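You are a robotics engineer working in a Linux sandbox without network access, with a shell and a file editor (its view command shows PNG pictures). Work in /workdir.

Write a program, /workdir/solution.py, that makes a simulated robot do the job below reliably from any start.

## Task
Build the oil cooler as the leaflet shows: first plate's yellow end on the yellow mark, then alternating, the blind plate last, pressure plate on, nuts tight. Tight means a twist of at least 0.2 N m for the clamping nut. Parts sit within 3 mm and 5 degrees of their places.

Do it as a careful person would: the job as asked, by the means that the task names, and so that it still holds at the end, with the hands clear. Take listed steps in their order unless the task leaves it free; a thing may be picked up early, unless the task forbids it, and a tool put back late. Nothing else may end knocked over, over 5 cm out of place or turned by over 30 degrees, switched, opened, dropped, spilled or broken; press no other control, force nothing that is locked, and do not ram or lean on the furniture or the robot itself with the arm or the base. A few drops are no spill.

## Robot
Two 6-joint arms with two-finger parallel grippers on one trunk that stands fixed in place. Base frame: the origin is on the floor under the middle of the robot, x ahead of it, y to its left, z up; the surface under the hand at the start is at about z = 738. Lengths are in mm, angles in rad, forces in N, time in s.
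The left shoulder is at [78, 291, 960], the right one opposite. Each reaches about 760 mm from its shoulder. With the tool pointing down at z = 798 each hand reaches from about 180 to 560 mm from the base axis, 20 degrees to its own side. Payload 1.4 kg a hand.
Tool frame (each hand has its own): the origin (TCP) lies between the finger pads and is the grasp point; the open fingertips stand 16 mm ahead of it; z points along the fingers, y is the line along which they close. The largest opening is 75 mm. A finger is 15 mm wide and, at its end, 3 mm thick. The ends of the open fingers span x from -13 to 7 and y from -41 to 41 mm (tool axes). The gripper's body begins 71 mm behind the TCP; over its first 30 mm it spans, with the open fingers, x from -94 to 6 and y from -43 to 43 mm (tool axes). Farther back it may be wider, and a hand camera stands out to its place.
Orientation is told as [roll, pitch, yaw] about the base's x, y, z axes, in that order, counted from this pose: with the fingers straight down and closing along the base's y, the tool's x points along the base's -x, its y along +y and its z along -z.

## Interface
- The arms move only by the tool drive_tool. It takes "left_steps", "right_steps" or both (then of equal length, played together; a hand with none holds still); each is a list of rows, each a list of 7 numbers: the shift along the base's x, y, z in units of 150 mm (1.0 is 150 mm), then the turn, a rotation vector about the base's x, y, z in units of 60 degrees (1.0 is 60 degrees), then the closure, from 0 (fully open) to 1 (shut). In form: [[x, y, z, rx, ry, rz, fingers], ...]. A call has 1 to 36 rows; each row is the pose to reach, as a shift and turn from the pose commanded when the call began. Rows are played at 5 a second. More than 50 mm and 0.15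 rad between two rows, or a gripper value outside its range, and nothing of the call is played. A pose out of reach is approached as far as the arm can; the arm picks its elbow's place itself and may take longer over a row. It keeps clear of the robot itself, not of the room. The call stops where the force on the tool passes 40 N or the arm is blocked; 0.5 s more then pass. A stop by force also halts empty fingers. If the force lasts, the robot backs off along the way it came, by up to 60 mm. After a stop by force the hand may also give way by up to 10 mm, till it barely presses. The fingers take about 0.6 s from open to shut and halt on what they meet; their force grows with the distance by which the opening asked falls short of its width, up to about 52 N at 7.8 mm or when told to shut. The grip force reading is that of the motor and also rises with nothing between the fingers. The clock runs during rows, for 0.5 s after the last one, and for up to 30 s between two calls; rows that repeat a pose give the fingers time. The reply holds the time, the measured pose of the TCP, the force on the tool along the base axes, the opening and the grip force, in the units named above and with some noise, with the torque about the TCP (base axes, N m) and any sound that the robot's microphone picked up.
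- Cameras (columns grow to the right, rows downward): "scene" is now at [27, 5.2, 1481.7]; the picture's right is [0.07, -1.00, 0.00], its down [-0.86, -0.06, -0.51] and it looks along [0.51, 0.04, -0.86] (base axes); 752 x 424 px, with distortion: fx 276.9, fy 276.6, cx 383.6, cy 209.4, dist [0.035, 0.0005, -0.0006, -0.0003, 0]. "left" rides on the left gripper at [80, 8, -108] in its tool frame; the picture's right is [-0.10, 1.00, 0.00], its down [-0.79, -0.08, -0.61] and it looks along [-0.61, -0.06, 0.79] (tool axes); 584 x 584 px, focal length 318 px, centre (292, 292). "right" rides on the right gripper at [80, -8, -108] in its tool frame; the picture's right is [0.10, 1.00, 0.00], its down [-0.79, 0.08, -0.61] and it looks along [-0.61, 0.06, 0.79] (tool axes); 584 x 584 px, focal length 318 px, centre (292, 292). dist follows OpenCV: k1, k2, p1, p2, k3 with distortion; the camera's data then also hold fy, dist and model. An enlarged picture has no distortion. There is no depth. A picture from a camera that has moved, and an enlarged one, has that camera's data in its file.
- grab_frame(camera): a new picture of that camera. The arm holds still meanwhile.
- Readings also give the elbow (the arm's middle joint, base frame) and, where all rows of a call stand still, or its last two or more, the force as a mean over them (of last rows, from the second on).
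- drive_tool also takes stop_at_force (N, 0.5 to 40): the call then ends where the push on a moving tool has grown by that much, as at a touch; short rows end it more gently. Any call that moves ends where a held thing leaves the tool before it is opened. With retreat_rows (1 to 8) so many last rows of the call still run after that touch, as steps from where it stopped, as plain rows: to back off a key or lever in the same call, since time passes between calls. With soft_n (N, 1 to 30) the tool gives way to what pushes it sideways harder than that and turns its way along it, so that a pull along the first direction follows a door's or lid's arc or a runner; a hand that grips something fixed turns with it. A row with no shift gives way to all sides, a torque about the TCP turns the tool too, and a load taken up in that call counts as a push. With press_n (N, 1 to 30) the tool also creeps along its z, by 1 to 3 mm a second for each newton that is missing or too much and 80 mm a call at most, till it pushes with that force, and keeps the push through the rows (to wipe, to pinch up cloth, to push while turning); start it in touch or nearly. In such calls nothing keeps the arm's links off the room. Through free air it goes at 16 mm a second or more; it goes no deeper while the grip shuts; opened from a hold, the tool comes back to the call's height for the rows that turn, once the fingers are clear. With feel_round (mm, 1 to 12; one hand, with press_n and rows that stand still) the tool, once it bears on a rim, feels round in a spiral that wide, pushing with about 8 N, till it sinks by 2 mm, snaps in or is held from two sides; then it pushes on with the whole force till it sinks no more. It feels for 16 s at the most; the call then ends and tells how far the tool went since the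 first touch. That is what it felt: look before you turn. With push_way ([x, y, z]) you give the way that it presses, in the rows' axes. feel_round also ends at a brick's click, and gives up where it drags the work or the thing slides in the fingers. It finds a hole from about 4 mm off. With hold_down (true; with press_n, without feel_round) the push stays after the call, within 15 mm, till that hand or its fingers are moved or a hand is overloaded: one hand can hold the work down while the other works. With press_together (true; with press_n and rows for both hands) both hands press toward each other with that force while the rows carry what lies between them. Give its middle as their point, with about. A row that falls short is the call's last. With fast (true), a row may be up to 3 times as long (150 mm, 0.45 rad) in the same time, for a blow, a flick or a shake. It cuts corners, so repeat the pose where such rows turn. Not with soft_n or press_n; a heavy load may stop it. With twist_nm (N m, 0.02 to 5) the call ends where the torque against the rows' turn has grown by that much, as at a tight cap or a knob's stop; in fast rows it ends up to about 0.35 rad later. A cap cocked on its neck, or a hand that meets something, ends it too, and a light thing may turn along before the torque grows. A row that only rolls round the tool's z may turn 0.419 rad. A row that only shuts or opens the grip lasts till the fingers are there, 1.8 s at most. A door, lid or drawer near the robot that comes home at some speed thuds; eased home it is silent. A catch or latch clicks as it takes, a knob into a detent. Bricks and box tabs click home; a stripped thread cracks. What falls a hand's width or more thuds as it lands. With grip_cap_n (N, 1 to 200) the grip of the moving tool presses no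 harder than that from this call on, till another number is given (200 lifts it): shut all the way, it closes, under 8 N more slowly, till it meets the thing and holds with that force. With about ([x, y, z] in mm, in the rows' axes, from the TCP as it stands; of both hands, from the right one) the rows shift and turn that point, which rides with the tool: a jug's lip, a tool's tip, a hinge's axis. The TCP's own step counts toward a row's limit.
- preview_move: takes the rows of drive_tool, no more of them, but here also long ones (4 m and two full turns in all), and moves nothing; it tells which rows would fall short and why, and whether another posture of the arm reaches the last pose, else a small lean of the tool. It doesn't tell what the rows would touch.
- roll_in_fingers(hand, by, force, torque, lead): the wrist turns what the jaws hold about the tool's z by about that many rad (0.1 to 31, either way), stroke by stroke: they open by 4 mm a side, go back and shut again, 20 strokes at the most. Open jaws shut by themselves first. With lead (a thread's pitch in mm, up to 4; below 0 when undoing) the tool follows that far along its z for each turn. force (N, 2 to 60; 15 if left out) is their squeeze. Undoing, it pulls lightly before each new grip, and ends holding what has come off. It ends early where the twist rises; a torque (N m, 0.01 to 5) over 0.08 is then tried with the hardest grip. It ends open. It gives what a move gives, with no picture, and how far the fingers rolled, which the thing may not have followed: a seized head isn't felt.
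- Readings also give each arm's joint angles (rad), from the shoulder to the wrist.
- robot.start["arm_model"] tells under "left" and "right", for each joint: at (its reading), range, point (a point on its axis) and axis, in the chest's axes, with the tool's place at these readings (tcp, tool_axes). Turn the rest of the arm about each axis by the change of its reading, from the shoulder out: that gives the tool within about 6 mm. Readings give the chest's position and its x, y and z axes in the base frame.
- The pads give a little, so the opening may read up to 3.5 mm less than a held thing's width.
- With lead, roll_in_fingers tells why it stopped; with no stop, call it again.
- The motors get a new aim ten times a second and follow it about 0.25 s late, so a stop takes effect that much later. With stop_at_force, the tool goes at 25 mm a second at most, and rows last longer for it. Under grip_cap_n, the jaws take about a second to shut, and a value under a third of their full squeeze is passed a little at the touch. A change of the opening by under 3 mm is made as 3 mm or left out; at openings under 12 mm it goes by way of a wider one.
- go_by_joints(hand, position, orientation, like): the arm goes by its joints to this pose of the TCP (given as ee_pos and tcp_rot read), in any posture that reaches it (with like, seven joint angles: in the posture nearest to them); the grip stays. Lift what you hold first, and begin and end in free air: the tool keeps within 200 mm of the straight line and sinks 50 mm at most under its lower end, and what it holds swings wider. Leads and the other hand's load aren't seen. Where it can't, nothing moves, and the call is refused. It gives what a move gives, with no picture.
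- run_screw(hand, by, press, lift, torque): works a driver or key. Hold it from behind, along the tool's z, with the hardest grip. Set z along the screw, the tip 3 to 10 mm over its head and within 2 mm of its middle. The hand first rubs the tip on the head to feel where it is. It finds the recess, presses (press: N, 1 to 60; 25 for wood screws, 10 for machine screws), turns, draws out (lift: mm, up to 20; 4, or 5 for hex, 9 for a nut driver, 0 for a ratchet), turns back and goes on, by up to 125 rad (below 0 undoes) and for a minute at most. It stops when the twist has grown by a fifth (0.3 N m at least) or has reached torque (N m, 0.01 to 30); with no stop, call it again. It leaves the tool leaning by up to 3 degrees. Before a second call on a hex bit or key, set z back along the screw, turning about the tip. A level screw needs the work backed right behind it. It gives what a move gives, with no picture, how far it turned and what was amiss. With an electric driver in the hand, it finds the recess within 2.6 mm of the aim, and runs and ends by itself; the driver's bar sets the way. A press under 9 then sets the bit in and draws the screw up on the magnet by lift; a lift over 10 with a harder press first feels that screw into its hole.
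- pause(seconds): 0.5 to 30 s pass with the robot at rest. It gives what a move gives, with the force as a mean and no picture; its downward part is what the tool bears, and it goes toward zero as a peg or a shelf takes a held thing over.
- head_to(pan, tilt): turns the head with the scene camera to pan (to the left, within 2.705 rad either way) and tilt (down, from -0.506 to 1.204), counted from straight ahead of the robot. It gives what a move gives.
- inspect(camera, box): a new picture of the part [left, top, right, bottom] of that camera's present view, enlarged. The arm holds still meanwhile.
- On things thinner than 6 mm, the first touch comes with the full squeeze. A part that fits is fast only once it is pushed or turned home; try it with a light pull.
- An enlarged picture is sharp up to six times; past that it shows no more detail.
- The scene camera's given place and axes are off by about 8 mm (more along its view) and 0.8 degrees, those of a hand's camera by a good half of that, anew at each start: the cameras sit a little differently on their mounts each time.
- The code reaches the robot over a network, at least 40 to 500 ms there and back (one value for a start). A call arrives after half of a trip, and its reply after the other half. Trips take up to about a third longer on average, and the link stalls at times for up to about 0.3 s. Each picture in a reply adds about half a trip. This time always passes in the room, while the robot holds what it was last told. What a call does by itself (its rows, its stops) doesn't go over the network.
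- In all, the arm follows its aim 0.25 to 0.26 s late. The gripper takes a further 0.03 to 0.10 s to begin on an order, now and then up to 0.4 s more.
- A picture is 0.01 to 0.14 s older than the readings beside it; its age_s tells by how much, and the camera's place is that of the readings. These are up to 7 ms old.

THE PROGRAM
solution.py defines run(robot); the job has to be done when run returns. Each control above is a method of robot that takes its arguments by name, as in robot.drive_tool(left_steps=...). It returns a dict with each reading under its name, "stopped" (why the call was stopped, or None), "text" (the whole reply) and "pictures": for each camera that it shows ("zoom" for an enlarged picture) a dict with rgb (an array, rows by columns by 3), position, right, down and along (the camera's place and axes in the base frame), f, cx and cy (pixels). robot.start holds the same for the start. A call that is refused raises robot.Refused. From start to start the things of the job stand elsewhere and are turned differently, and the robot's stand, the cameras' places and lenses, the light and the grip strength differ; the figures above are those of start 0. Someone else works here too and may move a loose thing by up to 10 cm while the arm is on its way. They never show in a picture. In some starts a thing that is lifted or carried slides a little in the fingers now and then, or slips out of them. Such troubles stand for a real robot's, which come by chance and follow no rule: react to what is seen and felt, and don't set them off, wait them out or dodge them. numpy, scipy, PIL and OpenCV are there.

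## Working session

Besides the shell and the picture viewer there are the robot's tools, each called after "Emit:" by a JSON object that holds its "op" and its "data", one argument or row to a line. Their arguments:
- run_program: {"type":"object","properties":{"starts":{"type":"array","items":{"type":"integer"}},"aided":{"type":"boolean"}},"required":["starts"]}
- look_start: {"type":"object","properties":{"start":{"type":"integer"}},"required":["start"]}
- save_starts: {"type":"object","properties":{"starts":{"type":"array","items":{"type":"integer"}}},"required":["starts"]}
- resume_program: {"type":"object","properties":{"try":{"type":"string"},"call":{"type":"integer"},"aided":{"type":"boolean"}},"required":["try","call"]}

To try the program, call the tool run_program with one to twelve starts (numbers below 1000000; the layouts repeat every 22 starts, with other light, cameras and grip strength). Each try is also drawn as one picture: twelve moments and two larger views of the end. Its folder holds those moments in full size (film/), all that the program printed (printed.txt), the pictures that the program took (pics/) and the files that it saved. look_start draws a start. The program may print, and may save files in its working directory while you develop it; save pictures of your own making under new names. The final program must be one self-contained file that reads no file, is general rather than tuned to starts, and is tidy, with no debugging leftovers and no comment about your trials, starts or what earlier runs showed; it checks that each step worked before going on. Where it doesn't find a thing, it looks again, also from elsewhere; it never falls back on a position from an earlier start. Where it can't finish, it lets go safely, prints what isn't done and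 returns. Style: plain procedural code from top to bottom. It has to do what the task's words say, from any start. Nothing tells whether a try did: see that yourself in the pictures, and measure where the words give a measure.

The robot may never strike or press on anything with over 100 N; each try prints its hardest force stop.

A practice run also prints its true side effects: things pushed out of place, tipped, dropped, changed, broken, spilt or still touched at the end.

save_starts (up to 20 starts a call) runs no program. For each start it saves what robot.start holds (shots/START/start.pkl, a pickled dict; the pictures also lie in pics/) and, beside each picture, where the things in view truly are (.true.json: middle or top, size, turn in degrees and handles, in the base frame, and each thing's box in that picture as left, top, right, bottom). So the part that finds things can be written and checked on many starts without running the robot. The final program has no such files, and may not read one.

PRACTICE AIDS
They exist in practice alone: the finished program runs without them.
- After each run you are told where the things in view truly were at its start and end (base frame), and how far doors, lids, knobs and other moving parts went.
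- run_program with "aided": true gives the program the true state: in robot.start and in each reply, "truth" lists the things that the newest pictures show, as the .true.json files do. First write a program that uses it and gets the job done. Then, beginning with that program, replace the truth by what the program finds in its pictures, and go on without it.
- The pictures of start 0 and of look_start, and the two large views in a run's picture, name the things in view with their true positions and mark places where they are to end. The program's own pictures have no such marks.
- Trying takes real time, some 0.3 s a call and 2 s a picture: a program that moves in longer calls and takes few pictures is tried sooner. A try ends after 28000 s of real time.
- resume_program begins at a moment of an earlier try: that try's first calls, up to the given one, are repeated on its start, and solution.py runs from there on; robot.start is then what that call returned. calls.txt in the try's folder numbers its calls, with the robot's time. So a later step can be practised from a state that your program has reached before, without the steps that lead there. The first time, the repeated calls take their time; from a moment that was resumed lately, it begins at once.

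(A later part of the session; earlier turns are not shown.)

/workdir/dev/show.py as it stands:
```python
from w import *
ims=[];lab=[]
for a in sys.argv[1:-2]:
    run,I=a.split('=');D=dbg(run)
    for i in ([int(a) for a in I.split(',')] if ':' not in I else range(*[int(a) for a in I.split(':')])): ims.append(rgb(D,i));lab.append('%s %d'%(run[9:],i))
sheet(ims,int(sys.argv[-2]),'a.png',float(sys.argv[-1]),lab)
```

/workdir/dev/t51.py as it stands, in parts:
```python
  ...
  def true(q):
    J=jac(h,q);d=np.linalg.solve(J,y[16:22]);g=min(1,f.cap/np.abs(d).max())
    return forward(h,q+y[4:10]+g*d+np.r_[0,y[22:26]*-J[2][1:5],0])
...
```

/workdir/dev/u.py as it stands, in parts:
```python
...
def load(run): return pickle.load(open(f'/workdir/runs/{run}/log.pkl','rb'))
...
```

Emit:
{"op": "run_program", "data": {
  "starts": [396,397,398,400,402,403,404,405,406,407,409,412]
}}

```text
start 396: the program ran to its end; ended at 1574 s after 986 calls; force stops 0; side effects: none; picture: runs/048_start396/film.png
truly, at the start (base frame, mm): channel plate middle [369.0, 332.0, 753.0], turned -91.0 degrees; channel plate middle [457.0, 331.0, 753.0], turned -91.0 degrees; channel plate middle [545.0, 330.0, 753.0], turned -91.0 degrees; channel plate middle [633.0, 328.0, 753.0], turned -91.0 degrees; channel plate middle [344.0, -184.0, 753.0], turned -87.0 degrees; channel plate middle [432.0, -180.0, 753.0], turned -87.0 degrees; channel plate middle [519.0, -176.0, 753.0], turned -87.0 degrees; channel plate middle [607.0, -172.0, 753.0], turned -87.0 degrees; blind plate middle [615.0, 84.0, 753.0], turned -89.0 degrees; pressure plate middle [360.0, 57.0, 754.0], turned -89.0 degrees; clamping nut middle [455.0, 468.0, 745.0], turned -85.0 degrees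; clamping nut middle [505.0, 474.0, 745.0], turned -92.0 degrees; clamping nut middle [509.0, -356.0, 745.0], turned -89.0 degrees; clamping nut middle [584.0, -313.0, 745.0], turned -110.0 degrees; distance tube middle [452.0, -403.0, 820.0], turned -90.0 degrees; drive shaft middle [453.0, -461.0, 824.0], turned -90.0 degrees
truly, at the end (base frame, mm): channel plate middle [507.0, 76.0, 799.0], turned -90.0 degrees; channel plate middle [506.0, 76.0, 791.0], turned -90.0 degrees; channel plate middle [506.0, 76.0, 795.0], turned 90.0 degrees; channel plate middle [507.0, 76.0, 807.0], turned -90.0 degrees; pressure plate middle [507.0, 76.0, 842.0], turned -90.0 degrees; clamping nut middle [544.0, 25.0, 841.0], turned -177.0 degrees; clamping nut middle [543.0, 129.0, 841.0], turned -156.0 degrees; clamping nut middle [470.0, 25.0, 841.0], turned -69.0 degrees; clamping nut middle [469.0, 129.0, 841.0], turned -120.0 degrees; retaining cap middle [356.0, -549.0, 745.0], turned -90.0 degrees; filter candle middle [426.0, -601.0, 809.0], turned -90.0 degrees; distance tube middle [453.0, -519.0, 820.0], turned -90.0 degrees; drive shaft middle [453.0, -461.0, 824.0], turned -90.0 degrees; filter candle middle [426.0, -657.0, 809.0], turned -90.0 degrees; bronze bush middle [351.0, -679.0, 752.0], turned -90.0 degrees; distance tube middle [452.0, -403.0, 820.0], turned -90.0 degrees
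Looking again: the left arm was stopped: stopped in row 5 (left hand): the held thing left the tool; the commanded pose is now the measured one.

start 397: the program ran to its end; ended at 1767 s after 978 calls; force stops 0; side effects: none; picture: runs/048_start397/film.png
truly, at the start (base frame, mm): channel plate middle [407.0, 267.0, 760.0], turned -94.0 degrees; channel plate middle [495.0, 260.0, 760.0], turned -94.0 degrees; channel plate middle [583.0, 253.0, 760.0], turned -94.0 degrees; channel plate middle [670.0, 246.0, 760.0], turned -94.0 degrees; channel plate middle [364.0, -229.0, 760.0], turned -91.0 degrees; channel plate middle [452.0, -231.0, 760.0], turned -91.0 degrees; channel plate middle [540.0, -233.0, 760.0], turned -91.0 degrees; channel plate middle [628.0, -235.0, 760.0], turned -91.0 degrees; blind plate middle [652.0, -27.0, 760.0], turned -94.0 degrees; pressure plate middle [403.0, 3.0, 761.0], turned -86.0 degrees; clamping nut middle [429.0, 442.0, 752.0], turned 93.0 degrees; clamping nut middle [613.0, 384.0, 752.0], turned -79.0 degrees; clamping nut middle [425.0, -384.0, 752.0], turned -110.0 degrees; clamping nut middle [527.0, -369.0, 752.0], turned -82.0 degrees; distance tube middle [459.0, -458.0, 826.0], turned -92.0 degrees; drive shaft middle [457.0, -516.0, 831.0], turned -92.0 degrees
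truly, at the end (base frame, mm): channel plate middle [535.0, 18.0, 802.0], turned 87.0 degrees; channel plate middle [535.0, 17.0, 798.0], turned -92.0 degrees; channel plate middle [535.0, 17.0, 814.0], turned -92.0 degrees; channel plate middle [534.0, 19.0, 818.0], turned 88.0 degrees; channel plate middle [535.0, 19.0, 810.0], turned 87.0 degrees; channel plate middle [535.0, 19.0, 806.0], turned -92.0 degrees; channel plate middle [536.0, 19.0, 822.0], turned -92.0 degrees; pressure plate middle [534.0, 18.0, 849.0], turned -92.0 degrees; clamping nut middle [500.0, 72.0, 848.0], turned 9.0 degrees; clamping nut middle [574.0, 69.0, 848.0], turned -158.0 degrees; clamping nut middle [496.0, -32.0, 848.0], turned -134.0 degrees; clamping nut middle [570.0, -35.0, 848.0], turned -84.0 degrees; retaining cap middle [357.0, -600.0, 752.0], turned -92.0 degrees; distance tube middle [455.0, -574.0, 826.0], turned -92.0 degrees; drive shaft middle [457.0, -516.0, 831.0], turned -92.0 degrees; filter candle middle [424.0, -655.0, 816.0], turned -92.0 degrees

start 398: the program ran to its end; ended at 1701 s after 1031 calls; force stops 0; side effects: none; picture: runs/048_start398/film.png
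truly, at the start (base frame, mm): channel plate middle [374.0, 324.0, 760.0], turned -88.0 degrees; channel plate middle [462.0, 327.0, 760.0], turned -88.0 degrees; channel plate middle [550.0, 330.0, 760.0], turned -88.0 degrees; channel plate middle [638.0, 332.0, 760.0], turned -88.0 degrees; channel plate middle [393.0, -157.0, 760.0], turned -80.0 degrees; channel plate middle [480.0, -141.0, 760.0], turned -80.0 degrees; channel plate middle [566.0, -125.0, 760.0], turned -80.0 degrees; channel plate middle [653.0, -109.0, 760.0], turned -80.0 degrees; blind plate middle [647.0, 119.0, 760.0], turned -80.0 degrees; pressure plate middle [376.0, 81.0, 761.0], turned -85.0 degrees; clamping nut middle [433.0, 477.0, 752.0], turned 38.0 degrees; clamping nut middle [494.0, 499.0, 752.0], turned -89.0 degrees; clamping nut middle [414.0, -295.0, 752.0], turned -110.0 degrees; clamping nut middle [525.0, -319.0, 752.0], turned -86.0 degrees; distance tube middle [518.0, -377.0, 826.0], turned -85.0 degrees; drive shaft middle [523.0, -435.0, 831.0], turned -85.0 degrees
truly, at the end (base frame, mm): channel plate middle [533.0, 104.0, 806.0], turned -85.0 degrees; channel plate middle [532.0, 105.0, 802.0], turned 95.0 degrees; channel plate middle [532.0, 104.0, 798.0], turned -85.0 degrees; pressure plate middle [532.0, 104.0, 849.0], turned -85.0 degrees; clamping nut middle [574.0, 56.0, 848.0], turned -38.0 degrees; clamping nut middle [565.0, 160.0, 848.0], turned -153.0 degrees; clamping nut middle [491.0, 153.0, 848.0], turned -68.0 degrees; clamping nut middle [500.0, 50.0, 848.0], turned -31.0 degrees; retaining cap middle [435.0, -532.0, 752.0], turned -85.0 degrees; bronze bush middle [440.0, -662.0, 759.0], turned -85.0 degrees; filter candle middle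 [508.0, -577.0, 816.0], turned -85.0 degrees; distance tube middle [529.0, -493.0, 826.0], turned -85.0 degrees; filter candle middle [513.0, -633.0, 816.0], turned -85.0 degrees; drive shaft middle [523.0, -435.0, 831.0], turned -85.0 degrees; distance tube middle [518.0, -377.0, 826.0], turned -85.0 degrees; filter candle middle [564.0, -572.0, 816.0], turned -85.0 degrees

start 400: the program ran to its end; ended at 1859 s after 967 calls; force stops 0; side effects: none; picture: runs/048_start400/film.png
truly, at the start (base frame, mm): channel plate middle [379.0, 280.0, 752.0], turned -94.0 degrees; channel plate middle [467.0, 274.0, 752.0], turned -94.0 degrees; channel plate middle [555.0, 268.0, 752.0], turned -94.0 degrees; channel plate middle [642.0, 262.0, 752.0], turned -94.0 degrees; channel plate middle [371.0, -210.0, 752.0], turned -93.0 degrees; channel plate middle [458.0, -214.0, 752.0], turned -93.0 degrees; channel plate middle [546.0, -219.0, 752.0], turned -93.0 degrees; channel plate middle [634.0, -224.0, 752.0], turned -93.0 degrees; blind plate middle [625.0, 6.0, 752.0], turned -94.0 degrees; pressure plate middle [380.0, 27.0, 753.0], turned -93.0 degrees; clamping nut middle [503.0, 405.0, 744.0], turned -104.0 degrees; clamping nut middle [571.0, 408.0, 744.0], turned -92.0 degrees; clamping nut middle [447.0, -345.0, 744.0], turned -145.0 degrees; clamping nut middle [519.0, -411.0, 744.0], turned -67.0 degrees; plate rest middle [502.0, -217.0, 743.0], turned -93.0 degrees; distance tube middle [436.0, -455.0, 818.0], turned -93.0 degrees
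truly, at the end (base frame, mm): channel plate middle [517.0, 20.0, 798.0], turned -93.0 degrees; channel plate middle [517.0, 21.0, 790.0], turned -93.0 degrees; channel plate middle [515.0, 20.0, 794.0], turned 87.0 degrees; channel plate middle [517.0, 21.0, 810.0], turned 87.0 degrees; channel plate middle [517.0, 20.0, 802.0], turned 87.0 degrees; channel plate middle [516.0, 20.0, 806.0], turned -93.0 degrees; channel plate middle [517.0, 20.0, 814.0], turned -93.0 degrees; pressure plate middle [516.0, 20.0, 841.0], turned -93.0 degrees; clamping nut middle [482.0, 75.0, 840.0], turned 139.0 degrees; clamping nut middle [556.0, 71.0, 840.0], turned -158.0 degrees; clamping nut middle [551.0, -33.0, 840.0], turned -148.0 degrees; clamping nut middle [477.0, -29.0, 840.0], turned -87.0 degrees; retaining cap middle [332.0, -596.0, 743.0], turned -93.0 degrees; distance tube middle [430.0, -571.0, 818.0], turned -93.0 degrees; drive shaft middle [433.0, -513.0, 822.0], turned -93.0 degrees; filter candle middle [398.0, -651.0, 807.0], turned -93.0 degrees
Looking again: the nut is not where it was.

start 402: the program ran to its end; ended at 1661 s after 1017 calls; force stops 0; side effects: none; picture: runs/048_start402/film.png
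truly, at the start (base frame, mm): channel plate middle [356.0, 295.0, 756.0], turned -87.0 degrees; channel plate middle [444.0, 300.0, 756.0], turned -87.0 degrees; channel plate middle [532.0, 304.0, 756.0], turned -87.0 degrees; channel plate middle [620.0, 309.0, 756.0], turned -87.0 degrees; channel plate middle [388.0, -201.0, 756.0], turned -82.0 degrees; channel plate middle [475.0, -189.0, 756.0], turned -82.0 degrees; channel plate middle [562.0, -178.0, 756.0], turned -82.0 degrees; channel plate middle [649.0, -166.0, 756.0], turned -82.0 degrees; blind plate middle [647.0, 70.0, 756.0], turned -96.0 degrees; pressure plate middle [381.0, 42.0, 757.0], turned -86.0 degrees; clamping nut middle [409.0, 437.0, 748.0], turned -80.0 degrees; clamping nut middle [525.0, 436.0, 748.0], turned -77.0 degrees; clamping nut middle [491.0, -353.0, 748.0], turned -70.0 degrees; clamping nut middle [631.0, -357.0, 748.0], turned -163.0 degrees; distance tube middle [489.0, -435.0, 823.0], turned -88.0 degrees; drive shaft middle [491.0, -493.0, 827.0], turned -88.0 degrees
truly, at the end (base frame, mm): channel plate middle [533.0, 46.0, 802.0], turned -88.0 degrees; channel plate middle [532.0, 45.0, 798.0], turned 92.0 degrees; channel plate middle [531.0, 46.0, 794.0], turned -88.0 degrees; channel plate middle [532.0, 45.0, 818.0], turned -88.0 degrees; channel plate middle [531.0, 46.0, 810.0], turned -88.0 degrees; channel plate middle [531.0, 46.0, 806.0], turned 92.0 degrees; channel plate middle [533.0, 46.0, 814.0], turned 92.0 degrees; pressure plate middle [531.0, 45.0, 845.0], turned -88.0 degrees; clamping nut middle [567.0, 99.0, 844.0], turned -135.0 degrees; clamping nut middle [570.0, -5.0, 844.0], turned -146.0 degrees; clamping nut middle [493.0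, 96.0, 844.0], turned -81.0 degrees; clamping nut middle [496.0, -8.0, 844.0], turned 163.0 degrees; retaining cap middle [397.0, -584.0, 748.0], turned -88.0 degrees; filter candle middle [467.0, -634.0, 812.0], turned -88.0 degrees; distance tube middle [493.0, -551.0, 823.0], turned -88.0 degrees; drive shaft middle [491.0, -493.0, 827.0], turned -88.0 degrees
Looking again: the nut is not where it was.

start 403: the program ran to its end; ended at 1651 s after 1048 calls; force stops 0; side effects: none; picture: runs/048_start403/film.png
truly, at the start (base frame, mm): channel plate middle [370.0, 253.0, 747.0], turned -87.0 degrees; channel plate middle [458.0, 258.0, 747.0], turned -87.0 degrees; channel plate middle [546.0, 263.0, 747.0], turned -87.0 degrees; channel plate middle [634.0, 268.0, 747.0], turned -87.0 degrees; channel plate middle [420.0, -246.0, 747.0], turned -86.0 degrees; channel plate middle [507.0, -239.0, 747.0], turned -86.0 degrees; channel plate middle [595.0, -233.0, 747.0], turned -86.0 degrees; channel plate middle [683.0, -226.0, 747.0], turned -86.0 degrees; blind plate middle [658.0, 39.0, 747.0], turned -96.0 degrees; pressure plate middle [405.0, 13.0, 748.0], turned -85.0 degrees; clamping nut middle [343.0, 383.0, 739.0], turned -111.0 degrees; clamping nut middle [511.0, 400.0, 739.0], turned -83.0 degrees; clamping nut middle [410.0, -378.0, 739.0], turned -118.0 degrees; clamping nut middle [465.0, -396.0, 739.0], turned -114.0 degrees; plate rest middle [551.0, -236.0, 738.0], turned -86.0 degrees; scrap tray middle [542.0, 599.0, 746.0], turned -87.0 degrees
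truly, at the end (base frame, mm): channel plate middle [538.0, 2.0, 801.0], turned -87.0 degrees; channel plate middle [537.0, 2.0, 793.0], turned -87.0 degrees; channel plate middle [537.0, 2.0, 785.0], turned -87.0 degrees; channel plate middle [538.0, 2.0, 809.0], turned -87.0 degrees; channel plate middle [538.0, 2.0, 797.0], turned 93.0 degrees; channel plate middle [536.0, 3.0, 789.0], turned 93.0 degrees; channel plate middle [538.0, 3.0, 805.0], turned 93.0 degrees; pressure plate middle [537.0, 2.0, 836.0], turned -87.0 degrees; clamping nut middle [497.0, 52.0, 835.0], turned 136.0 degrees; clamping nut middle [571.0, 56.0, 835.0], turned -144.0 degrees; clamping nut middle [577.0, -47.0, 835.0], turned -66.0 degrees; clamping nut middle [503.0, -51.0, 835.0], turned -149.0 degrees; retaining cap middle [418.0, -630.0, 739.0], turned -87.0 degrees; distance tube middle [507.0, -479.0, 813.0], turned -87.0 degrees; drive shaft middle [510.0, -537.0, 818.0], turned -87.0 degrees; distance tube middle [513.0, -595.0, 813.0], turned -87.0 degrees

start 404: the program ran to its end; ended at 1443 s after 870 calls; force stops 0; side effects: none; picture: runs/048_start404/film.png
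truly, at the start (base frame, mm): channel plate middle [339.0, 302.0, 748.0], turned -88.0 degrees; channel plate middle [427.0, 305.0, 748.0], turned -88.0 degrees; channel plate middle [515.0, 307.0, 748.0], turned -88.0 degrees; channel plate middle [603.0, 310.0, 748.0], turned -88.0 degrees; channel plate middle [366.0, -187.0, 748.0], turned -84.0 degrees; channel plate middle [453.0, -178.0, 748.0], turned -84.0 degrees; channel plate middle [541.0, -169.0, 748.0], turned -84.0 degrees; channel plate middle [628.0, -160.0, 748.0], turned -84.0 degrees; blind plate middle [628.0, 98.0, 748.0], turned -93.0 degrees; pressure plate middle [362.0, 48.0, 749.0], turned -89.0 degrees; clamping nut middle [348.0, 459.0, 740.0], turned -64.0 degrees; clamping nut middle [435.0, 443.0, 740.0], turned -65.0 degrees; clamping nut middle [406.0, -324.0, 740.0], turned -59.0 degrees; clamping nut middle [491.0, -331.0, 740.0], turned -123.0 degrees; distance tube middle [477.0, -402.0, 814.0], turned -85.0 degrees; drive shaft middle [482.0, -460.0, 818.0], turned -85.0 degrees
truly, at the end (base frame, mm): channel plate middle [497.0, 80.0, 794.0], turned -85.0 degrees; channel plate middle [495.0, 79.0, 790.0], turned 95.0 degrees; channel plate middle [497.0, 79.0, 786.0], turned -85.0 degrees; channel plate middle [495.0, 80.0, 797.0], turned 95.0 degrees; channel plate middle [497.0, 80.0, 801.0], turned -85.0 degrees; pressure plate middle [496.0, 79.0, 836.0], turned -85.0 degrees; clamping nut middle [529.0, 135.0, 835.0], turned -126.0 degrees; clamping nut middle [537.0, 31.0, 835.0], turned -121.0 degrees; clamping nut middle [463.0, 25.0, 835.0], turned -82.0 degrees; clamping nut middle [455.0, 129.0, 835.0], turned -141.0 degrees; retaining cap middle [392.0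, -556.0, 739.0], turned -85.0 degrees; filter candle middle [465.0, -602.0, 803.0], turned -85.0 degrees; distance tube middle [487.0, -518.0, 814.0], turned -85.0 degrees; drive shaft middle [482.0, -460.0, 818.0], turned -85.0 degrees; bronze bush middle [397.0, -686.0, 746.0], turned -85.0 degrees; distance tube middle [477.0, -402.0, 814.0], turned -85.0 degrees
Looking again: the nut is not seen in the fingers.

start 405: the program ran to its end; ended at 1546 s after 989 calls; force stops 0; side effects: none; picture: runs/048_start405/film.png
truly, at the start (base frame, mm): channel plate middle [368.0, 287.0, 757.0], turned -82.0 degrees; channel plate middle [455.0, 300.0, 757.0], turned -82.0 degrees; channel plate middle [542.0, 313.0, 757.0], turned -82.0 degrees; channel plate middle [629.0, 326.0, 757.0], turned -82.0 degrees; channel plate middle [393.0, -190.0, 757.0], turned -90.0 degrees; channel plate middle [481.0, -190.0, 757.0], turned -90.0 degrees; channel plate middle [569.0, -189.0, 757.0], turned -90.0 degrees; channel plate middle [657.0, -188.0, 757.0], turned -90.0 degrees; blind plate middle [644.0, 70.0, 757.0], turned -73.0 degrees; pressure plate middle [393.0, 43.0, 758.0], turned -89.0 degrees; clamping nut middle [427.0, 425.0, 749.0], turned -91.0 degrees; clamping nut middle [469.0, 455.0, 749.0], turned -89.0 degrees; clamping nut middle [493.0, -326.0, 749.0], turned -66.0 degrees; clamping nut middle [557.0, -348.0, 749.0], turned -70.0 degrees; distance tube middle [504.0, -416.0, 823.0], turned -86.0 degrees; drive shaft middle [509.0, -474.0, 828.0], turned -86.0 degrees
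truly, at the end (base frame, mm): channel plate middle [525.0, 65.0, 803.0], turned -86.0 degrees; channel plate middle [524.0, 66.0, 795.0], turned -86.0 degrees; channel plate middle [526.0, 67.0, 799.0], turned 94.0 degrees; channel plate middle [525.0, 65.0, 819.0], turned -86.0 degrees; channel plate middle [525.0, 67.0, 811.0], turned -86.0 degrees; channel plate middle [525.0, 67.0, 807.0], turned 95.0 degrees; channel plate middle [525.0, 66.0, 815.0], turned 94.0 degrees; pressure plate middle [524.0, 65.0, 846.0], turned -86.0 degrees; clamping nut middle [565.0, 17.0, 845.0], turned -136.0 degrees; clamping nut middle [557.0, 121.0, 845.0], turned -161.0 degrees; clamping nut middle [484.0, 115.0, 845.0], turned -89.0 degrees; clamping nut middle [492.0, 12.0, 845.0], turned -102.0 degrees; retaining cap middle [419.0, -569.0, 749.0], turned -86.0 degrees; filter candle middle [492.0, -615.0, 813.0], turned -86.0 degrees; distance tube middle [513.0, -531.0, 823.0], turned -86.0 degrees; drive shaft middle [509.0, -474.0, 828.0], turned -86.0 degrees

start 406: the program ran to its end; ended at 1564 s after 985 calls; force stops 0; side effects: none; picture: runs/048_start406/film.png
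truly, at the start (base frame, mm): channel plate middle [364.0, 341.0, 751.0], turned -83.0 degrees; channel plate middle [451.0, 353.0, 751.0], turned -83.0 degrees; channel plate middle [538.0, 364.0, 751.0], turned -83.0 degrees; channel plate middle [626.0, 375.0, 751.0], turned -83.0 degrees; channel plate middle [380.0, -140.0, 751.0], turned -84.0 degrees; channel plate middle [467.0, -130.0, 751.0], turned -84.0 degrees; channel plate middle [555.0, -120.0, 751.0], turned -84.0 degrees; channel plate middle [642.0, -111.0, 751.0], turned -84.0 degrees; blind plate middle [642.0, 105.0, 751.0], turned -93.0 degrees; pressure plate middle [371.0, 96.0, 752.0], turned -87.0 degrees; clamping nut middle [422.0, 499.0, 743.0], turned -106.0 degrees; clamping nut middle [489.0, 495.0, 743.0], turned -73.0 degrees; clamping nut middle [464.0, -293.0, 743.0], turned -151.0 degrees; clamping nut middle [529.0, -262.0, 743.0], turned -81.0 degrees; drive shaft middle [501.0, -408.0, 822.0], turned -85.0 degrees; distance tube middle [496.0, -351.0, 817.0], turned -85.0 degrees
truly, at the end (base frame, mm): channel plate middle [514.0, 132.0, 797.0], turned -85.0 degrees; channel plate middle [514.0, 131.0, 789.0], turned -85.0 degrees; channel plate middle [515.0, 130.0, 793.0], turned 95.0 degrees; pressure plate middle [515.0, 131.0, 840.0], turned -85.0 degrees; clamping nut middle [547.0, 186.0, 839.0], turned -175.0 degrees; clamping nut middle [556.0, 83.0, 839.0], turned -152.0 degrees; clamping nut middle [482.0, 77.0, 839.0], turned -141.0 degrees; clamping nut middle [473.0, 180.0, 839.0], turned -82.0 degrees; retaining cap middle [412.0, -504.0, 743.0], turned -85.0 degrees; bronze bush middle [416.0, -634.0, 750.0], turned -85.0 degrees; filter candle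 middle [485.0, -550.0, 807.0], turned -85.0 degrees; filter candle middle [489.0, -606.0, 807.0], turned -85.0 degrees; distance tube middle [506.0, -466.0, 817.0], turned -85.0 degrees; drive shaft middle [501.0, -408.0, 822.0], turned -85.0 degrees; distance tube middle [496.0, -351.0, 817.0], turned -85.0 degrees; filter candle middle [540.0, -546.0, 807.0], turned -85.0 degrees
Looking again: the nut is not where it was.

start 407: the program ran to its end; ended at 1633 s after 959 calls; force stops 0; side effects: none; picture: runs/048_start407/film.png
truly, at the start (base frame, mm): channel plate middle [367.0, 207.0, 762.0], turned -89.0 degrees; channel plate middle [455.0, 209.0, 762.0], turned -89.0 degrees; channel plate middle [543.0, 210.0, 762.0], turned -89.0 degrees; channel plate middle [631.0, 212.0, 762.0], turned -89.0 degrees; channel plate middle [350.0, -260.0, 762.0], turned -85.0 degrees; channel plate middle [438.0, -252.0, 762.0], turned -85.0 degrees; channel plate middle [525.0, -244.0, 762.0], turned -85.0 degrees; channel plate middle [613.0, -236.0, 762.0], turned -85.0 degrees; blind plate middle [626.0, -9.0, 762.0], turned -94.0 degrees; pressure plate middle [371.0, -30.0, 763.0], turned -87.0 degrees; clamping nut middle [443.0, 350.0, 754.0], turned -2.0 degrees; clamping nut middle [584.0, 371.0, 754.0], turned -75.0 degrees; clamping nut middle [389.0, -396.0, 754.0], turned -75.0 degrees; plate rest middle [482.0, -248.0, 753.0], turned -85.0 degrees; distance tube middle [453.0, -491.0, 828.0], turned -90.0 degrees; scrap tray middle [552.0, 583.0, 761.0], turned -90.0 degrees
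truly, at the end (base frame, mm): channel plate middle [511.0, -12.0, 820.0], turned 90.0 degrees; channel plate middle [512.0, -13.0, 816.0], turned -90.0 degrees; channel plate middle [513.0, -13.0, 808.0], turned -90.0 degrees; channel plate middle [512.0, -12.0, 812.0], turned 90.0 degrees; channel plate middle [512.0, -12.0, 804.0], turned 90.0 degrees; channel plate middle [513.0, -11.0, 800.0], turned -90.0 degrees; channel plate middle [512.0, -11.0, 824.0], turned -90.0 degrees; pressure plate middle [511.0, -12.0, 850.0], turned -90.0 degrees; clamping nut middle [549.0, 40.0, 849.0], turned -51.0 degrees; clamping nut middle [475.0, 40.0, 849.0], turned 174.0 degrees; clamping nut middle [475.0, -64.0, 849.0], turned -95.0 degrees; clamping nut middle [549.0, -64.0, 849.0], turned -37.0 degrees; distance tube middle [453.0, -491.0, 828.0], turned -90.0 degrees; drive shaft middle [453.0, -549.0, 832.0], turned -90.0 degrees; retaining cap middle [356.0, -636.0, 753.0], turned -90.0 degrees; distance tube middle [453.0, -607.0, 828.0], turned -90.0 degrees

start 409: the program ran to its end; ended at 1626 s after 1034 calls; force stops 0; side effects: none; picture: runs/048_start409/film.png
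truly, at the start (base frame, mm): channel plate middle [364.0, 284.0, 752.0], turned -87.0 degrees; channel plate middle [452.0, 290.0, 752.0], turned -87.0 degrees; channel plate middle [540.0, 295.0, 752.0], turned -87.0 degrees; channel plate middle [628.0, 300.0, 752.0], turned -87.0 degrees; channel plate middle [339.0, -192.0, 752.0], turned -83.0 degrees; channel plate middle [427.0, -181.0, 752.0], turned -83.0 degrees; channel plate middle [514.0, -171.0, 752.0], turned -83.0 degrees; channel plate middle [601.0, -161.0, 752.0], turned -83.0 degrees; blind plate middle [637.0, 84.0, 752.0], turned -87.0 degrees; pressure plate middle [357.0, 59.0, 753.0], turned -90.0 degrees; clamping nut middle [372.0, 455.0, 744.0], turned -64.0 degrees; clamping nut middle [555.0, 449.0, 744.0], turned -64.0 degrees; clamping nut middle [438.0, -324.0, 744.0], turned -84.0 degrees; clamping nut middle [537.0, -325.0, 744.0], turned 18.0 degrees; plate rest middle [470.0, -176.0, 743.0], turned -83.0 degrees; distance tube middle [434.0, -409.0, 818.0], turned -91.0 degrees
truly, at the end (base frame, mm): channel plate middle [497.0, 69.0, 798.0], turned -91.0 degrees; channel plate middle [496.0, 69.0, 790.0], turned -91.0 degrees; channel plate middle [497.0, 69.0, 794.0], turned 89.0 degrees; channel plate middle [497.0, 70.0, 806.0], turned -91.0 degrees; channel plate middle [496.0, 70.0, 802.0], turned 89.0 degrees; channel plate middle [495.0, 70.0, 810.0], turned 89.0 degrees; pressure plate middle [496.0, 68.0, 840.0], turned -91.0 degrees; clamping nut middle [534.0, 121.0, 840.0], turned -139.0 degrees; clamping nut middle [532.0, 17.0, 840.0], turned -136.0 degrees; clamping nut middle [458.0, 17.0, 839.0], turned -109.0 degrees; clamping nut middle [460.0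, 121.0, 839.0], turned 0.0 degrees; filter candle middle [404.0, -607.0, 807.0], turned -91.0 degrees; retaining cap middle [335.0, -554.0, 743.0], turned -91.0 degrees; distance tube middle [433.0, -525.0, 818.0], turned -91.0 degrees; drive shaft middle [433.0, -467.0, 822.0], turned -91.0 degrees; filter candle middle [403.0, -663.0, 807.0], turned -91.0 degrees

start 412: the program ran to its end; ended at 1474 s after 890 calls; force stops 0; side effects: none; picture: runs/048_start412/film.png
truly, at the start (base frame, mm): channel plate middle [345.0, 70.0, 760.0], turned -89.0 degrees; channel plate middle [433.0, 71.0, 760.0], turned -89.0 degrees; channel plate middle [521.0, 72.0, 760.0], turned -89.0 degrees; channel plate middle [609.0, 74.0, 760.0], turned -89.0 degrees; channel plate middle [346.0, -414.0, 760.0], turned -87.0 degrees; channel plate middle [433.0, -409.0, 760.0], turned -87.0 degrees; channel plate middle [521.0, -404.0, 760.0], turned -87.0 degrees; channel plate middle [609.0, -400.0, 760.0], turned -87.0 degrees; blind plate middle [610.0, -136.0, 760.0], turned -91.0 degrees; pressure plate middle [358.0, -175.0, 761.0], turned 111.0 degrees; clamping nut middle [431.0, 224.0, 752.0], turned -9.0 degrees; clamping nut middle [589.0, 229.0, 752.0], turned -70.0 degrees; clamping nut middle [372.0, -579.0, 752.0], turned -146.0 degrees; clamping nut middle [443.0, -545.0, 752.0], turned -74.0 degrees; distance tube middle [444.0, -640.0, 826.0], turned -90.0 degrees; drive shaft middle [445.0, -698.0, 830.0], turned -90.0 degrees
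truly, at the end (base frame, mm): channel plate middle [498.0, -161.0, 806.0], turned -90.0 degrees; channel plate middle [496.0, -160.0, 798.0], turned -90.0 degrees; channel plate middle [498.0, -161.0, 814.0], turned -89.0 degrees; channel plate middle [498.0, -161.0, 810.0], turned 90.0 degrees; channel plate middle [497.0, -161.0, 802.0], turned 91.0 degrees; pressure plate middle [497.0, -162.0, 848.0], turned 90.0 degrees; clamping nut middle [460.0, -109.0, 847.0], turned -104.0 degrees; clamping nut middle [461.0, -213.0, 847.0], turned -168.0 degrees; clamping nut middle [534.0, -109.0, 847.0], turned -124.0 degrees; clamping nut middle [535.0, -213.0, 847.0], turned -71.0 degrees; distance tube middle [444.0, -640.0, 826.0], turned -90.0 degrees; drive shaft middle [445.0, -698.0, 830.0], turned -90.0 degrees; wing nut middle [444.0, 599.0, 755.0], turned -90.0 degrees; distance tube middle [445.0, -756.0, 826.0], turned -90.0 degrees; shaft holder middle [445.0, -698.0, 772.0], turned -90.0 degrees; retaining cap middle [348.0, -787.0, 751.0], turned -90.0 degrees
```

```bash
cd /workdir/dev; python m.py 048 | grep -v "base off" | cut -c1-200
```

```text
== 048_start396 ['[c986 p189 1766s] END 1574.00'] hovers 10 nut at 8 plans 17 downs 18 lying 47 gaps 12 sounds 0
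   base 0.74(p144) 0.76(p93) 0.79(p69) | lying 0.87(p87) 0.88(p71) | held 0.78(p74) 0.81(p90) | seated 0.06(p42) | view 0.85(p6) | fingers 0.89(p15)
    [c72 p34 211s] TROUBLE the left arm was stopped: stopped in row 5 
== 048_start397 ['[c978 p179 1880s] END 1766.20'] hovers 10 nut at 8 plans 17 downs 17 lying 46 gaps 12 sounds 0
   base 0.76(p70) 0.76(p95) 0.76(p107) | lying 0.81(p57) 0.83(p73) | held 0.75(p44) 0.75(p58) | seated 0.76(p61) | view 0.78(p20) | fingers 0.93(p15)
== 048_start398 ['[c1031 p191 1851s] END 1700.30'] hovers 10 nut at 8 plans 20 downs 20 lying 52 gaps 12 sounds 0
   base 0.79(p178) 0.81(p73) 0.81(p171) | lying 0.80(p69) 0.82(p49) | held 0.77(p34) 0.77(p50) | seated 0.81(p73) | view 0.84(p14) | fingers 0.93(p15)
== 048_start400 ['[c967 p190 1997s] END 1858.20'] hovers 10 nut at 8 plans 18 downs 17 lying 48 gaps 12 sounds 0
   base 0.70(p47) 0.74(p135) 0.75(p31) | lying 0.82(p33) 0.84(p117) | held 0.76(p36) 0.77(p43) | seated 0.77(p53) | view 0.80(p4) | fingers 0.90(p5)
    [c498 p136 987s] TROUBLE the nut is not where it was 
== 048_start402 ['[c1017 p194 1826s] END 1661.00'] hovers 10 nut at 8 plans 19 downs 18 lying 50 gaps 12 sounds 0
   base 0.75(p174) 0.76(p74) 0.77(p47) | lying 0.83(p65) 0.83(p121) | held 0.76(p124) 0.77(p52) | seated 0.78(p61) | view 0.80(p10) | fingers 0.91(p13)
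    [c731 p165 1303s] TROUBLE the nut is not where it was 
== 048_start403 ['[c1048 p184 1851s] END 1650.60'] hovers 10 nut at 8 plans 18 downs 19 lying 49 gaps 12 sounds 0
   base 0.62(p145) 0.68(p133) 0.70(p128) | lying 0.80(p41) 0.80(p77) | held 0.71(p52) 0.73(p43) | seated 0.73(p53) | view 0.74(p20) | fingers 0.90(p3)
== 048_start404 ['[c870 p187 1647s] END 1442.60'] hovers 10 nut at 8 plans 17 downs 17 lying 46 gaps 12 sounds 0
   base 0.74(p117) 0.75(p31) 0.76(p30) | lying 0.69(p132) 0.73(p133) | held 0.17(p146) 0.73(p68) | seated 0.77(p69) | view 0.74(p12) | fingers 0.93(p3)
    [c551 p146 1037s] TROUBLE the nut is not seen in the fingers 
== 048_start405 ['[c989 p186 1757s] END 1545.80'] hovers 10 nut at 8 plans 18 downs 19 lying 50 gaps 12 sounds 0
   base 0.77(p55) 0.77(p101) 0.77(p113) | lying 0.80(p66) 0.82(p58) | held 0.65(p42) 0.76(p69) | seated 0.73(p70) | view 0.80(p6) | fingers 0.91(p5)
== 048_start406 ['[c985 p201 1715s] END 1563.50'] hovers 10 nut at 8 plans 21 downs 20 lying 53 gaps 12 sounds 0
   base 0.74(p186) 0.74(p188) 0.76(p181) | lying 0.83(p69) 0.85(p81) | held 0.77(p63) 0.79(p50) | seated 0.84(p37) | view 0.80(p16) | fingers 0.92(p5)
    [c558 p148 961s] TROUBLE the nut is not where it was 
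== 048_start407 ['[c959 p183 1753s] END 1633.10'] hovers 10 nut at 8 plans 18 downs 17 lying 48 gaps 12 sounds 0
   base 0.71(p133) 0.74(p131) 0.78(p47) | lying 0.83(p65) 0.83(p152) | held 0.76(p123) 0.79(p60) | seated 0.80(p124) | view 0.83(p21) | fingers 0.90(p13)
== 048_start409 ['[c1034 p175 1772s] END 1625.80'] hovers 10 nut at 8 plans 16 downs 16 lying 44 gaps 12 sounds 0
   base 0.76(p136) 0.77(p55) 0.77(p162) | lying 0.82(p65) 0.84(p132) | held 0.79(p52) 0.80(p76) | seated 0.77(p69) | view 0.80(p6) | fingers 0.90(p3)
== 048_start412 ['[c890 p190 1636s] END 1474.10'] hovers 10 nut at 8 plans 18 downs 18 lying 48 gaps 12 sounds 0
   base 0.73(p121) 0.77(p107) 0.77(p114) | lying 0.86(p172) 0.88(p72) | held 0.80(p59) 0.80(p60) | seated 0.83(p61) | view 0.81(p21) | fingers 0.93(p3)
```

```bash
cd /workdir/dev && grep -n "c5[3-7][0-9] " ../runs/048_start404/notes.txt | cut -c1-200; python show.py 048_start404=132,143,144,146 048_start403=145,20 3 0.75 && echo ok
```

```text
283:[c533 p140 1017s] stroke 127.95 [0.06] 49.90
284:[c538 p141 1022s] base [ 0.07  0.3   0.24  0.18 -0.03  0.06] 0.95
285:[c538 p141 1022s] GAP [-0.18 -0.03  0.02] 0.90 ()
286:[c538 p141 1022s] CHECKPOINT 13
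287:[c538 p141 1024s] PLAN nut [52. 37. 60.] [ 487.96 -330.16  749.02    0.46    0.19   28.99] right [ -5.24   3.02   1.76 180.    34.   150.  ] 
288:[c540 p142 1028s] base [ 0.54  0.89  0.23 -0.03  0.32  0.14] 0.93
289:[c542 p143 1029s] base [-0.06  0.65 -0.6   0.14 -0.09  0.02] 0.97
290:[c544 p144 1032s] lying nut [-1.36  0.37 -1.87  0.06  0.17 -0.  ] 0.93
291:[c546 p145 1033s] lying nut [ 0.4   0.05  0.31 -0.08  0.14 -0.  ] 0.97
292:[c548 p145 1034s] down [0.73 0.15 0.28] 203.10
293:[c549 p145 1035s] shut 24.80 26.00
294:[c551 p146 1037s] held nut [ 0.84  0.12 -4.01  1.16  2.01  0.01] 0.17 25.90
295:[c551 p146 1037s] TROUBLE the nut is not seen in the fingers ()
296:[c560 p150 1057s] sighting [527.55 134.52 827.69] [526.66 134.45 843.54   0.06   0.17   0.  ] 0.90
297:[c561 p151 1057s] sighting [535.8   30.84 827.69] [534.83  30.78 843.54  -0.05   0.17  -0.  ] 0.91
298:[c562 p152 1059s] sighting [ 403.   -324.33  731.69] [ 402.99 -323.92  748.96    0.39    0.15   -6.24] 0.89
299:[c563 p153 1063s] sighting [ 491.   -331.33  731.69] [ 490.18 -330.94  748.65   -0.15    0.53 -104.34] 0.88
300:[c563 p153 1063s] SURVEY ((plate, ()), (cover, ()), (nut, (([ 402.99 -323.92  748.96    0.39    0.15   -6.24], False), ([ 490.18 -330.94  748.65   -0.15    0.53 -104.34], False)))) ((-52.00, -37.0
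301:[c563 p153 1065s] PLAN nut [52. 37. 60.] [ 490.18 -330.94  748.65   -0.15    0.53 -104.34] right [  1.57  -5.84   1.76 180.    34.   -75.  ] 
302:[c565 p154 1070s] base [ 0.9   1.06 -0.21  0.05  0.14  0.27] 0.92
303:[c567 p155 1072s] base [ 0.45  0.45 -1.18  0.33 -0.31  0.1 ] 0.94
304:[c569 p156 1075s] lying nut [ 1.   -0.93 -1.51 -0.17 -0.2   0.01] 0.96
305:[c571 p157 1076s] lying nut [-0.78 -0.04 -0.18 -0.19 -0.21  0.03] 0.94
306:[c574 p157 1078s] down [0.48 0.26 0.19] 201.27
307:[c575 p157 1079s] shut 24.80 26.00
308:[c577 p158 1080s] held nut [ 0.18  0.81  0.56  0.37 -0.07  0.05] 1.00 24.80
309:[c579 p159 1085s] held nut [-0.02  0.08  0.07  1.14  0.26 -0.05] 1.00 24.70
ok
```

```bash
cd /workdir && python - <<'E'
import json,glob
for s in (0,16,346):
    f=glob.glob('shots/%d/pics/000_scene.true.json'%s)
    if not f: continue
    J=json.load(open(f[0]));print(s,[k for k in J if k!='things'])
    for t in J['things']:
        if 'pressure' in t['name'] or 'cooler' in t['name'] or 'blind' in t['name']: print('  ',t)
    for k in J:
        if k!='things': print('  ',k,str(J[k])[:1500])
E
```

```text
0 ['time_s']
   {'name': 'blind plate', 'centre': [615.0, 84.0, 753.0], 'size': [190.0, 58.0, 4.0], 'yaw': -89.0, 'tilt': 0, 'foot_top_z': [751.0, 755.0], 'box': [355, 167, 405, 183]}
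   {'name': 'pressure plate', 'centre': [360.0, 57.0, 754.0], 'size': [214.0, 96.0, 34.0], 'yaw': -89.0, 'tilt': 0, 'foot_top_z': [737.0, 771.0], 'box': [338, 230, 415, 266]}
   time_s 0.0
16 ['time_s']
   {'name': 'blind plate', 'centre': [610.0, -136.0, 760.0], 'size': [190.0, 58.0, 4.0], 'yaw': -91.0, 'tilt': 0, 'foot_top_z': [758.0, 762.0], 'box': [339, 145, 401, 172]}
   {'name': 'pressure plate', 'centre': [358.0, -175.0, 761.0], 'size': [214.0, 96.0, 34.0], 'yaw': 111.0, 'tilt': 0, 'foot_top_z': [744.0, 778.0], 'box': [367, 194, 447, 260]}
   time_s 0.0
346 ['time_s']
   {'name': 'blind plate', 'centre': [610.0, -136.0, 760.0], 'size': [190.0, 58.0, 4.0], 'yaw': -91.0, 'tilt': 0, 'foot_top_z': [758.0, 762.0], 'box': [321, 180, 387, 212]}
   {'name': 'pressure plate', 'centre': [358.0, -175.0, 761.0], 'size': [214.0, 96.0, 34.0], 'yaw': 111.0, 'tilt': 0, 'foot_top_z': [744.0, 778.0], 'box': [356, 230, 441, 307]}
   time_s 0.0
```

View /workdir/dev/a.png

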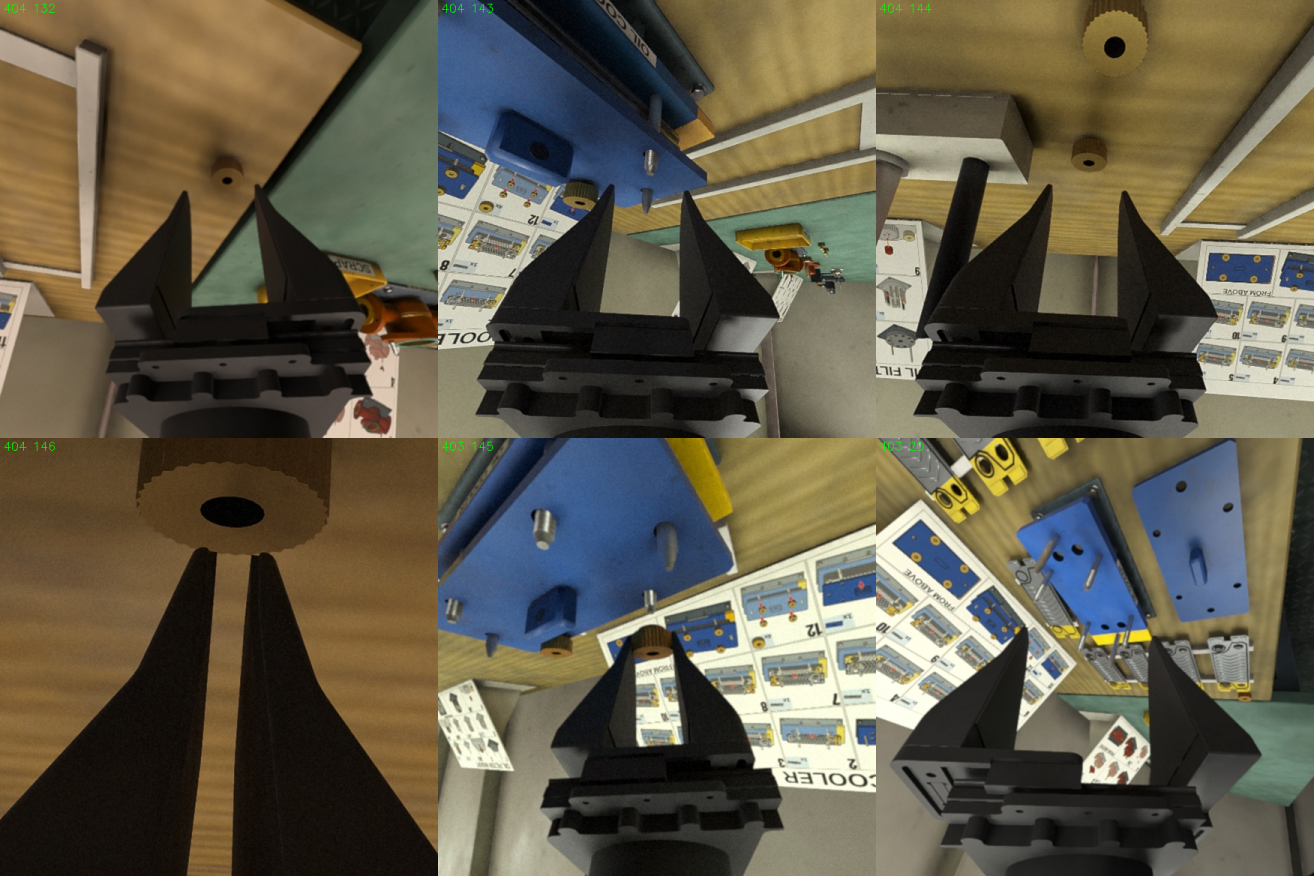

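```bash
cd /workdir && python - <<'E'
import json,glob,os
seen={}
for s in sorted(int(x) for x in os.listdir('shots')):
    J=json.load(open('shots/%d/pics/000_scene.true.json'%s))
    seen.setdefault(s%22,[(t['name'][:5],t['yaw']) for t in J['things'] if 'pressure' in t['name'] or 'blind' in t['name']])
for k in sorted(seen): print(k,seen[k],end='; ')
E
```

```text
0 [('blind', -89.0), ('press', -89.0)]; 1 [('blind', -94.0), ('press', -86.0)]; 2 [('blind', -80.0), ('press', -85.0)]; 3 [('blind', -84.0), ('press', -86.0)]; 4 [('blind', -94.0), ('press', -93.0)]; 5 [('blind', -92.0), ('press', -84.0)]; 6 [('blind', -96.0), ('press', -86.0)]; 7 [('blind', -96.0), ('press', -85.0)]; 8 [('blind', -93.0), ('press', -89.0)]; 9 [('blind', -73.0), ('press', -89.0)]; 10 [('blind', -93.0), ('press', -87.0)]; 11 [('blind', -94.0), ('press', -87.0)]; 12 [('blind', -82.0), ('press', -91.0)]; 13 [('blind', -87.0), ('press', -90.0)]; 14 [('blind', -84.0), ('press', -85.0)]; 15 [('blind', -83.0), ('press', -89.0)]; 16 [('blind', -91.0), ('press', 111.0)]; 17 [('blind', -95.0), ('press', -90.0)]; 18 [('blind', -98.0), ('press', -87.0)]; 19 [('blind', -96.0), ('press', -102.0)]; 
```

```bash
cd /workdir && grep -h SOUND runs/04[78]_*/notes.txt | cut -c1-200; python - <<'E'
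import re,glob,numpy as np
lo=[];hi=[];free=[]
for f in sorted(glob.glob('runs/04[78]_*/notes.txt')):
    N=open(f).read();a,b=N.split('CHECKPOINT 15')
    S=[np.array(t.split(),float) for t in re.findall(r'stroke [-\d.]+ \[(.*?)\]',b)]
    F=[np.array(t.split(),float) for t in re.findall(r'stroke [-\d.]+ \[(.*?)\]',a)]
    F=np.concatenate(F)
    print(f[5:-10],len(S),'free %.2f p95 %.2f'%(np.median(F),np.percentile(F,95)),'last',[s[-3:].tolist() for s in S[-4:]])
E
```

```text
[c889 p210 1591s] SOUND (heard: thud)
[c915 p222 1635s] SOUND (heard: thud)
047_start12 16 free 0.06 p95 0.10 last [[0.34, 0.52, 0.68], [0.64, 0.27, 0.5], [0.5, 0.29, 0.57], [0.67, 0.29, 0.55]]
047_start14 14 free 0.05 p95 0.09 last [[0.65, 0.64, 0.41], [0.76, 0.3, 0.52], [0.57, 0.29, 0.57], [0.23, 0.61, 0.46]]
047_start201 15 free 0.05 p95 0.10 last [[0.62, 0.15, 0.51], [0.58, 0.26, 0.61], [0.44, 0.39, 0.57], [0.67, 0.35, 0.51]]
047_start313 14 free 0.07 p95 0.11 last [[0.63, 0.23, 0.51], [0.44, 0.47, 0.2], [0.44, 0.44, 0.43], [0.34, 0.71, 0.38]]
047_start327 15 free 0.06 p95 0.10 last [[0.23, 0.45, 0.31], [0.42, 0.31, 0.62], [0.57, 0.22, 0.61], [0.53, 0.47, 0.42]]
047_start331 16 free 0.06 p95 0.11 last [[0.68, 0.32, 0.71], [0.47, 0.51, 0.4], [0.43, 0.64, 0.39], [0.57, 0.34, 0.69]]
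047_start332 15 free 0.06 p95 0.10 last [[0.36, 0.46, 0.46], [0.57, 0.28, 0.61], [0.56, 0.37, 0.58], [0.65, 0.34, 0.51]]
047_start333 16 free 0.06 p95 0.09 last [[0.47, 0.24, 0.11], [0.55, 0.33, 0.47], [0.14, 0.59, 0.31], [0.38, 0.59, 0.37]]
047_start345 16 free 0.07 p95 0.09 last [[0.48, 0.55, 0.64], [0.73, 0.38, 0.73], [0.42, 0.48, 0.48], [0.61, 0.37, 0.65]]
047_start349 15 free 0.06 p95 0.10 last [[0.71, 0.32, 0.67], [0.59, 0.45, 0.5], [0.52, 0.33, 0.51], [0.57, 0.53, 0.37]]
047_start353 15 free 0.06 p95 0.10 last [[0.62, 0.18, 0.57], [0.58, 0.44, 0.48], [0.66, 0.16, 0.49], [0.27, 0.49, 0.4]]
047_start369 15 free 0.06 p95 0.10 last [[0.54, 0.25, 0.5], [0.33, 0.52, 0.52], [0.58, 0.39, 0.65], [0.59, 0.2, 0.49]]
048_start396 15 free 0.06 p95 0.10 last [[0.17, 0.51, 0.4], [0.44, 0.4, 0.49], [0.33, 0.41, 0.44], [0.59, 0.18, 0.51]]
048_start397 15 free 0.07 p95 0.10 last [[0.28, 0.68, 0.39], [0.5, 0.6, 0.4], [0.58, 0.29, 0.61], [0.57, 0.28, 0.48]]
048_start398 14 free 0.07 p95 0.09 last [[0.36, 0.37, 0.36], [0.47, 0.25, 0.5], [0.34, 0.36, 0.43], [0.48, 0.13, 0.45]]
048_start400 15 free 0.06 p95 0.11 last [[0.65, 0.19, 0.61], [0.71, 0.43, 0.69], [0.63, 0.23, 0.58], [0.57, 0.21, 0.36]]
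048_start402 15 free 0.06 p95 0.10 last [[0.56, 0.27, 0.53], [0.61, 0.53, 0.32], [0.59, 0.17, 0.74], [0.67, 0.41, 0.51]]
048_start403 14 free 0.06 p95 0.11 last [[0.37, 0.62, 0.31], [0.48, 0.18, 0.54], [0.58, 0.26, 0.6], [0.32, 0.58, 0.57]]
048_start404 14 free 0.06 p95 0.10 last [[0.64, 0.41, 0.52], [0.32, 0.64, 0.58], [0.44, 0.56, 0.4], [0.39, 0.63, 0.44]]
048_start405 15 free 0.06 p95 0.10 last [[0.71, 0.46, 0.64], [0.46, 0.33, 0.78], [0.38, 0.65, 0.46], [0.33, 0.81, 0.59]]
048_start406 14 free 0.05 p95 0.08 last [[0.45, 0.37, 0.44], [0.51, 0.43, 0.42], [0.26, 0.56, 0.41], [0.53, 0.46, 0.46]]
048_start407 15 free 0.07 p95 0.11 last [[0.53, 0.34, 0.55], [0.41, 0.34, 0.52], [0.36, 0.45, 0.44], [0.36, 0.42, 0.47]]
048_start409 15 free 0.05 p95 0.08 last [[0.48, 0.39, 0.43], [0.4, 0.6, 0.32], [0.55, 0.24, 0.54], [0.6, 0.28, 0.65]]
048_start412 14 free 0.05 p95 0.09 last [[0.33, 0.73, 0.31], [0.62, 0.65, 0.31], [0.66, 0.42, 0.63], [0.63, 0.67, 0.41]]
```

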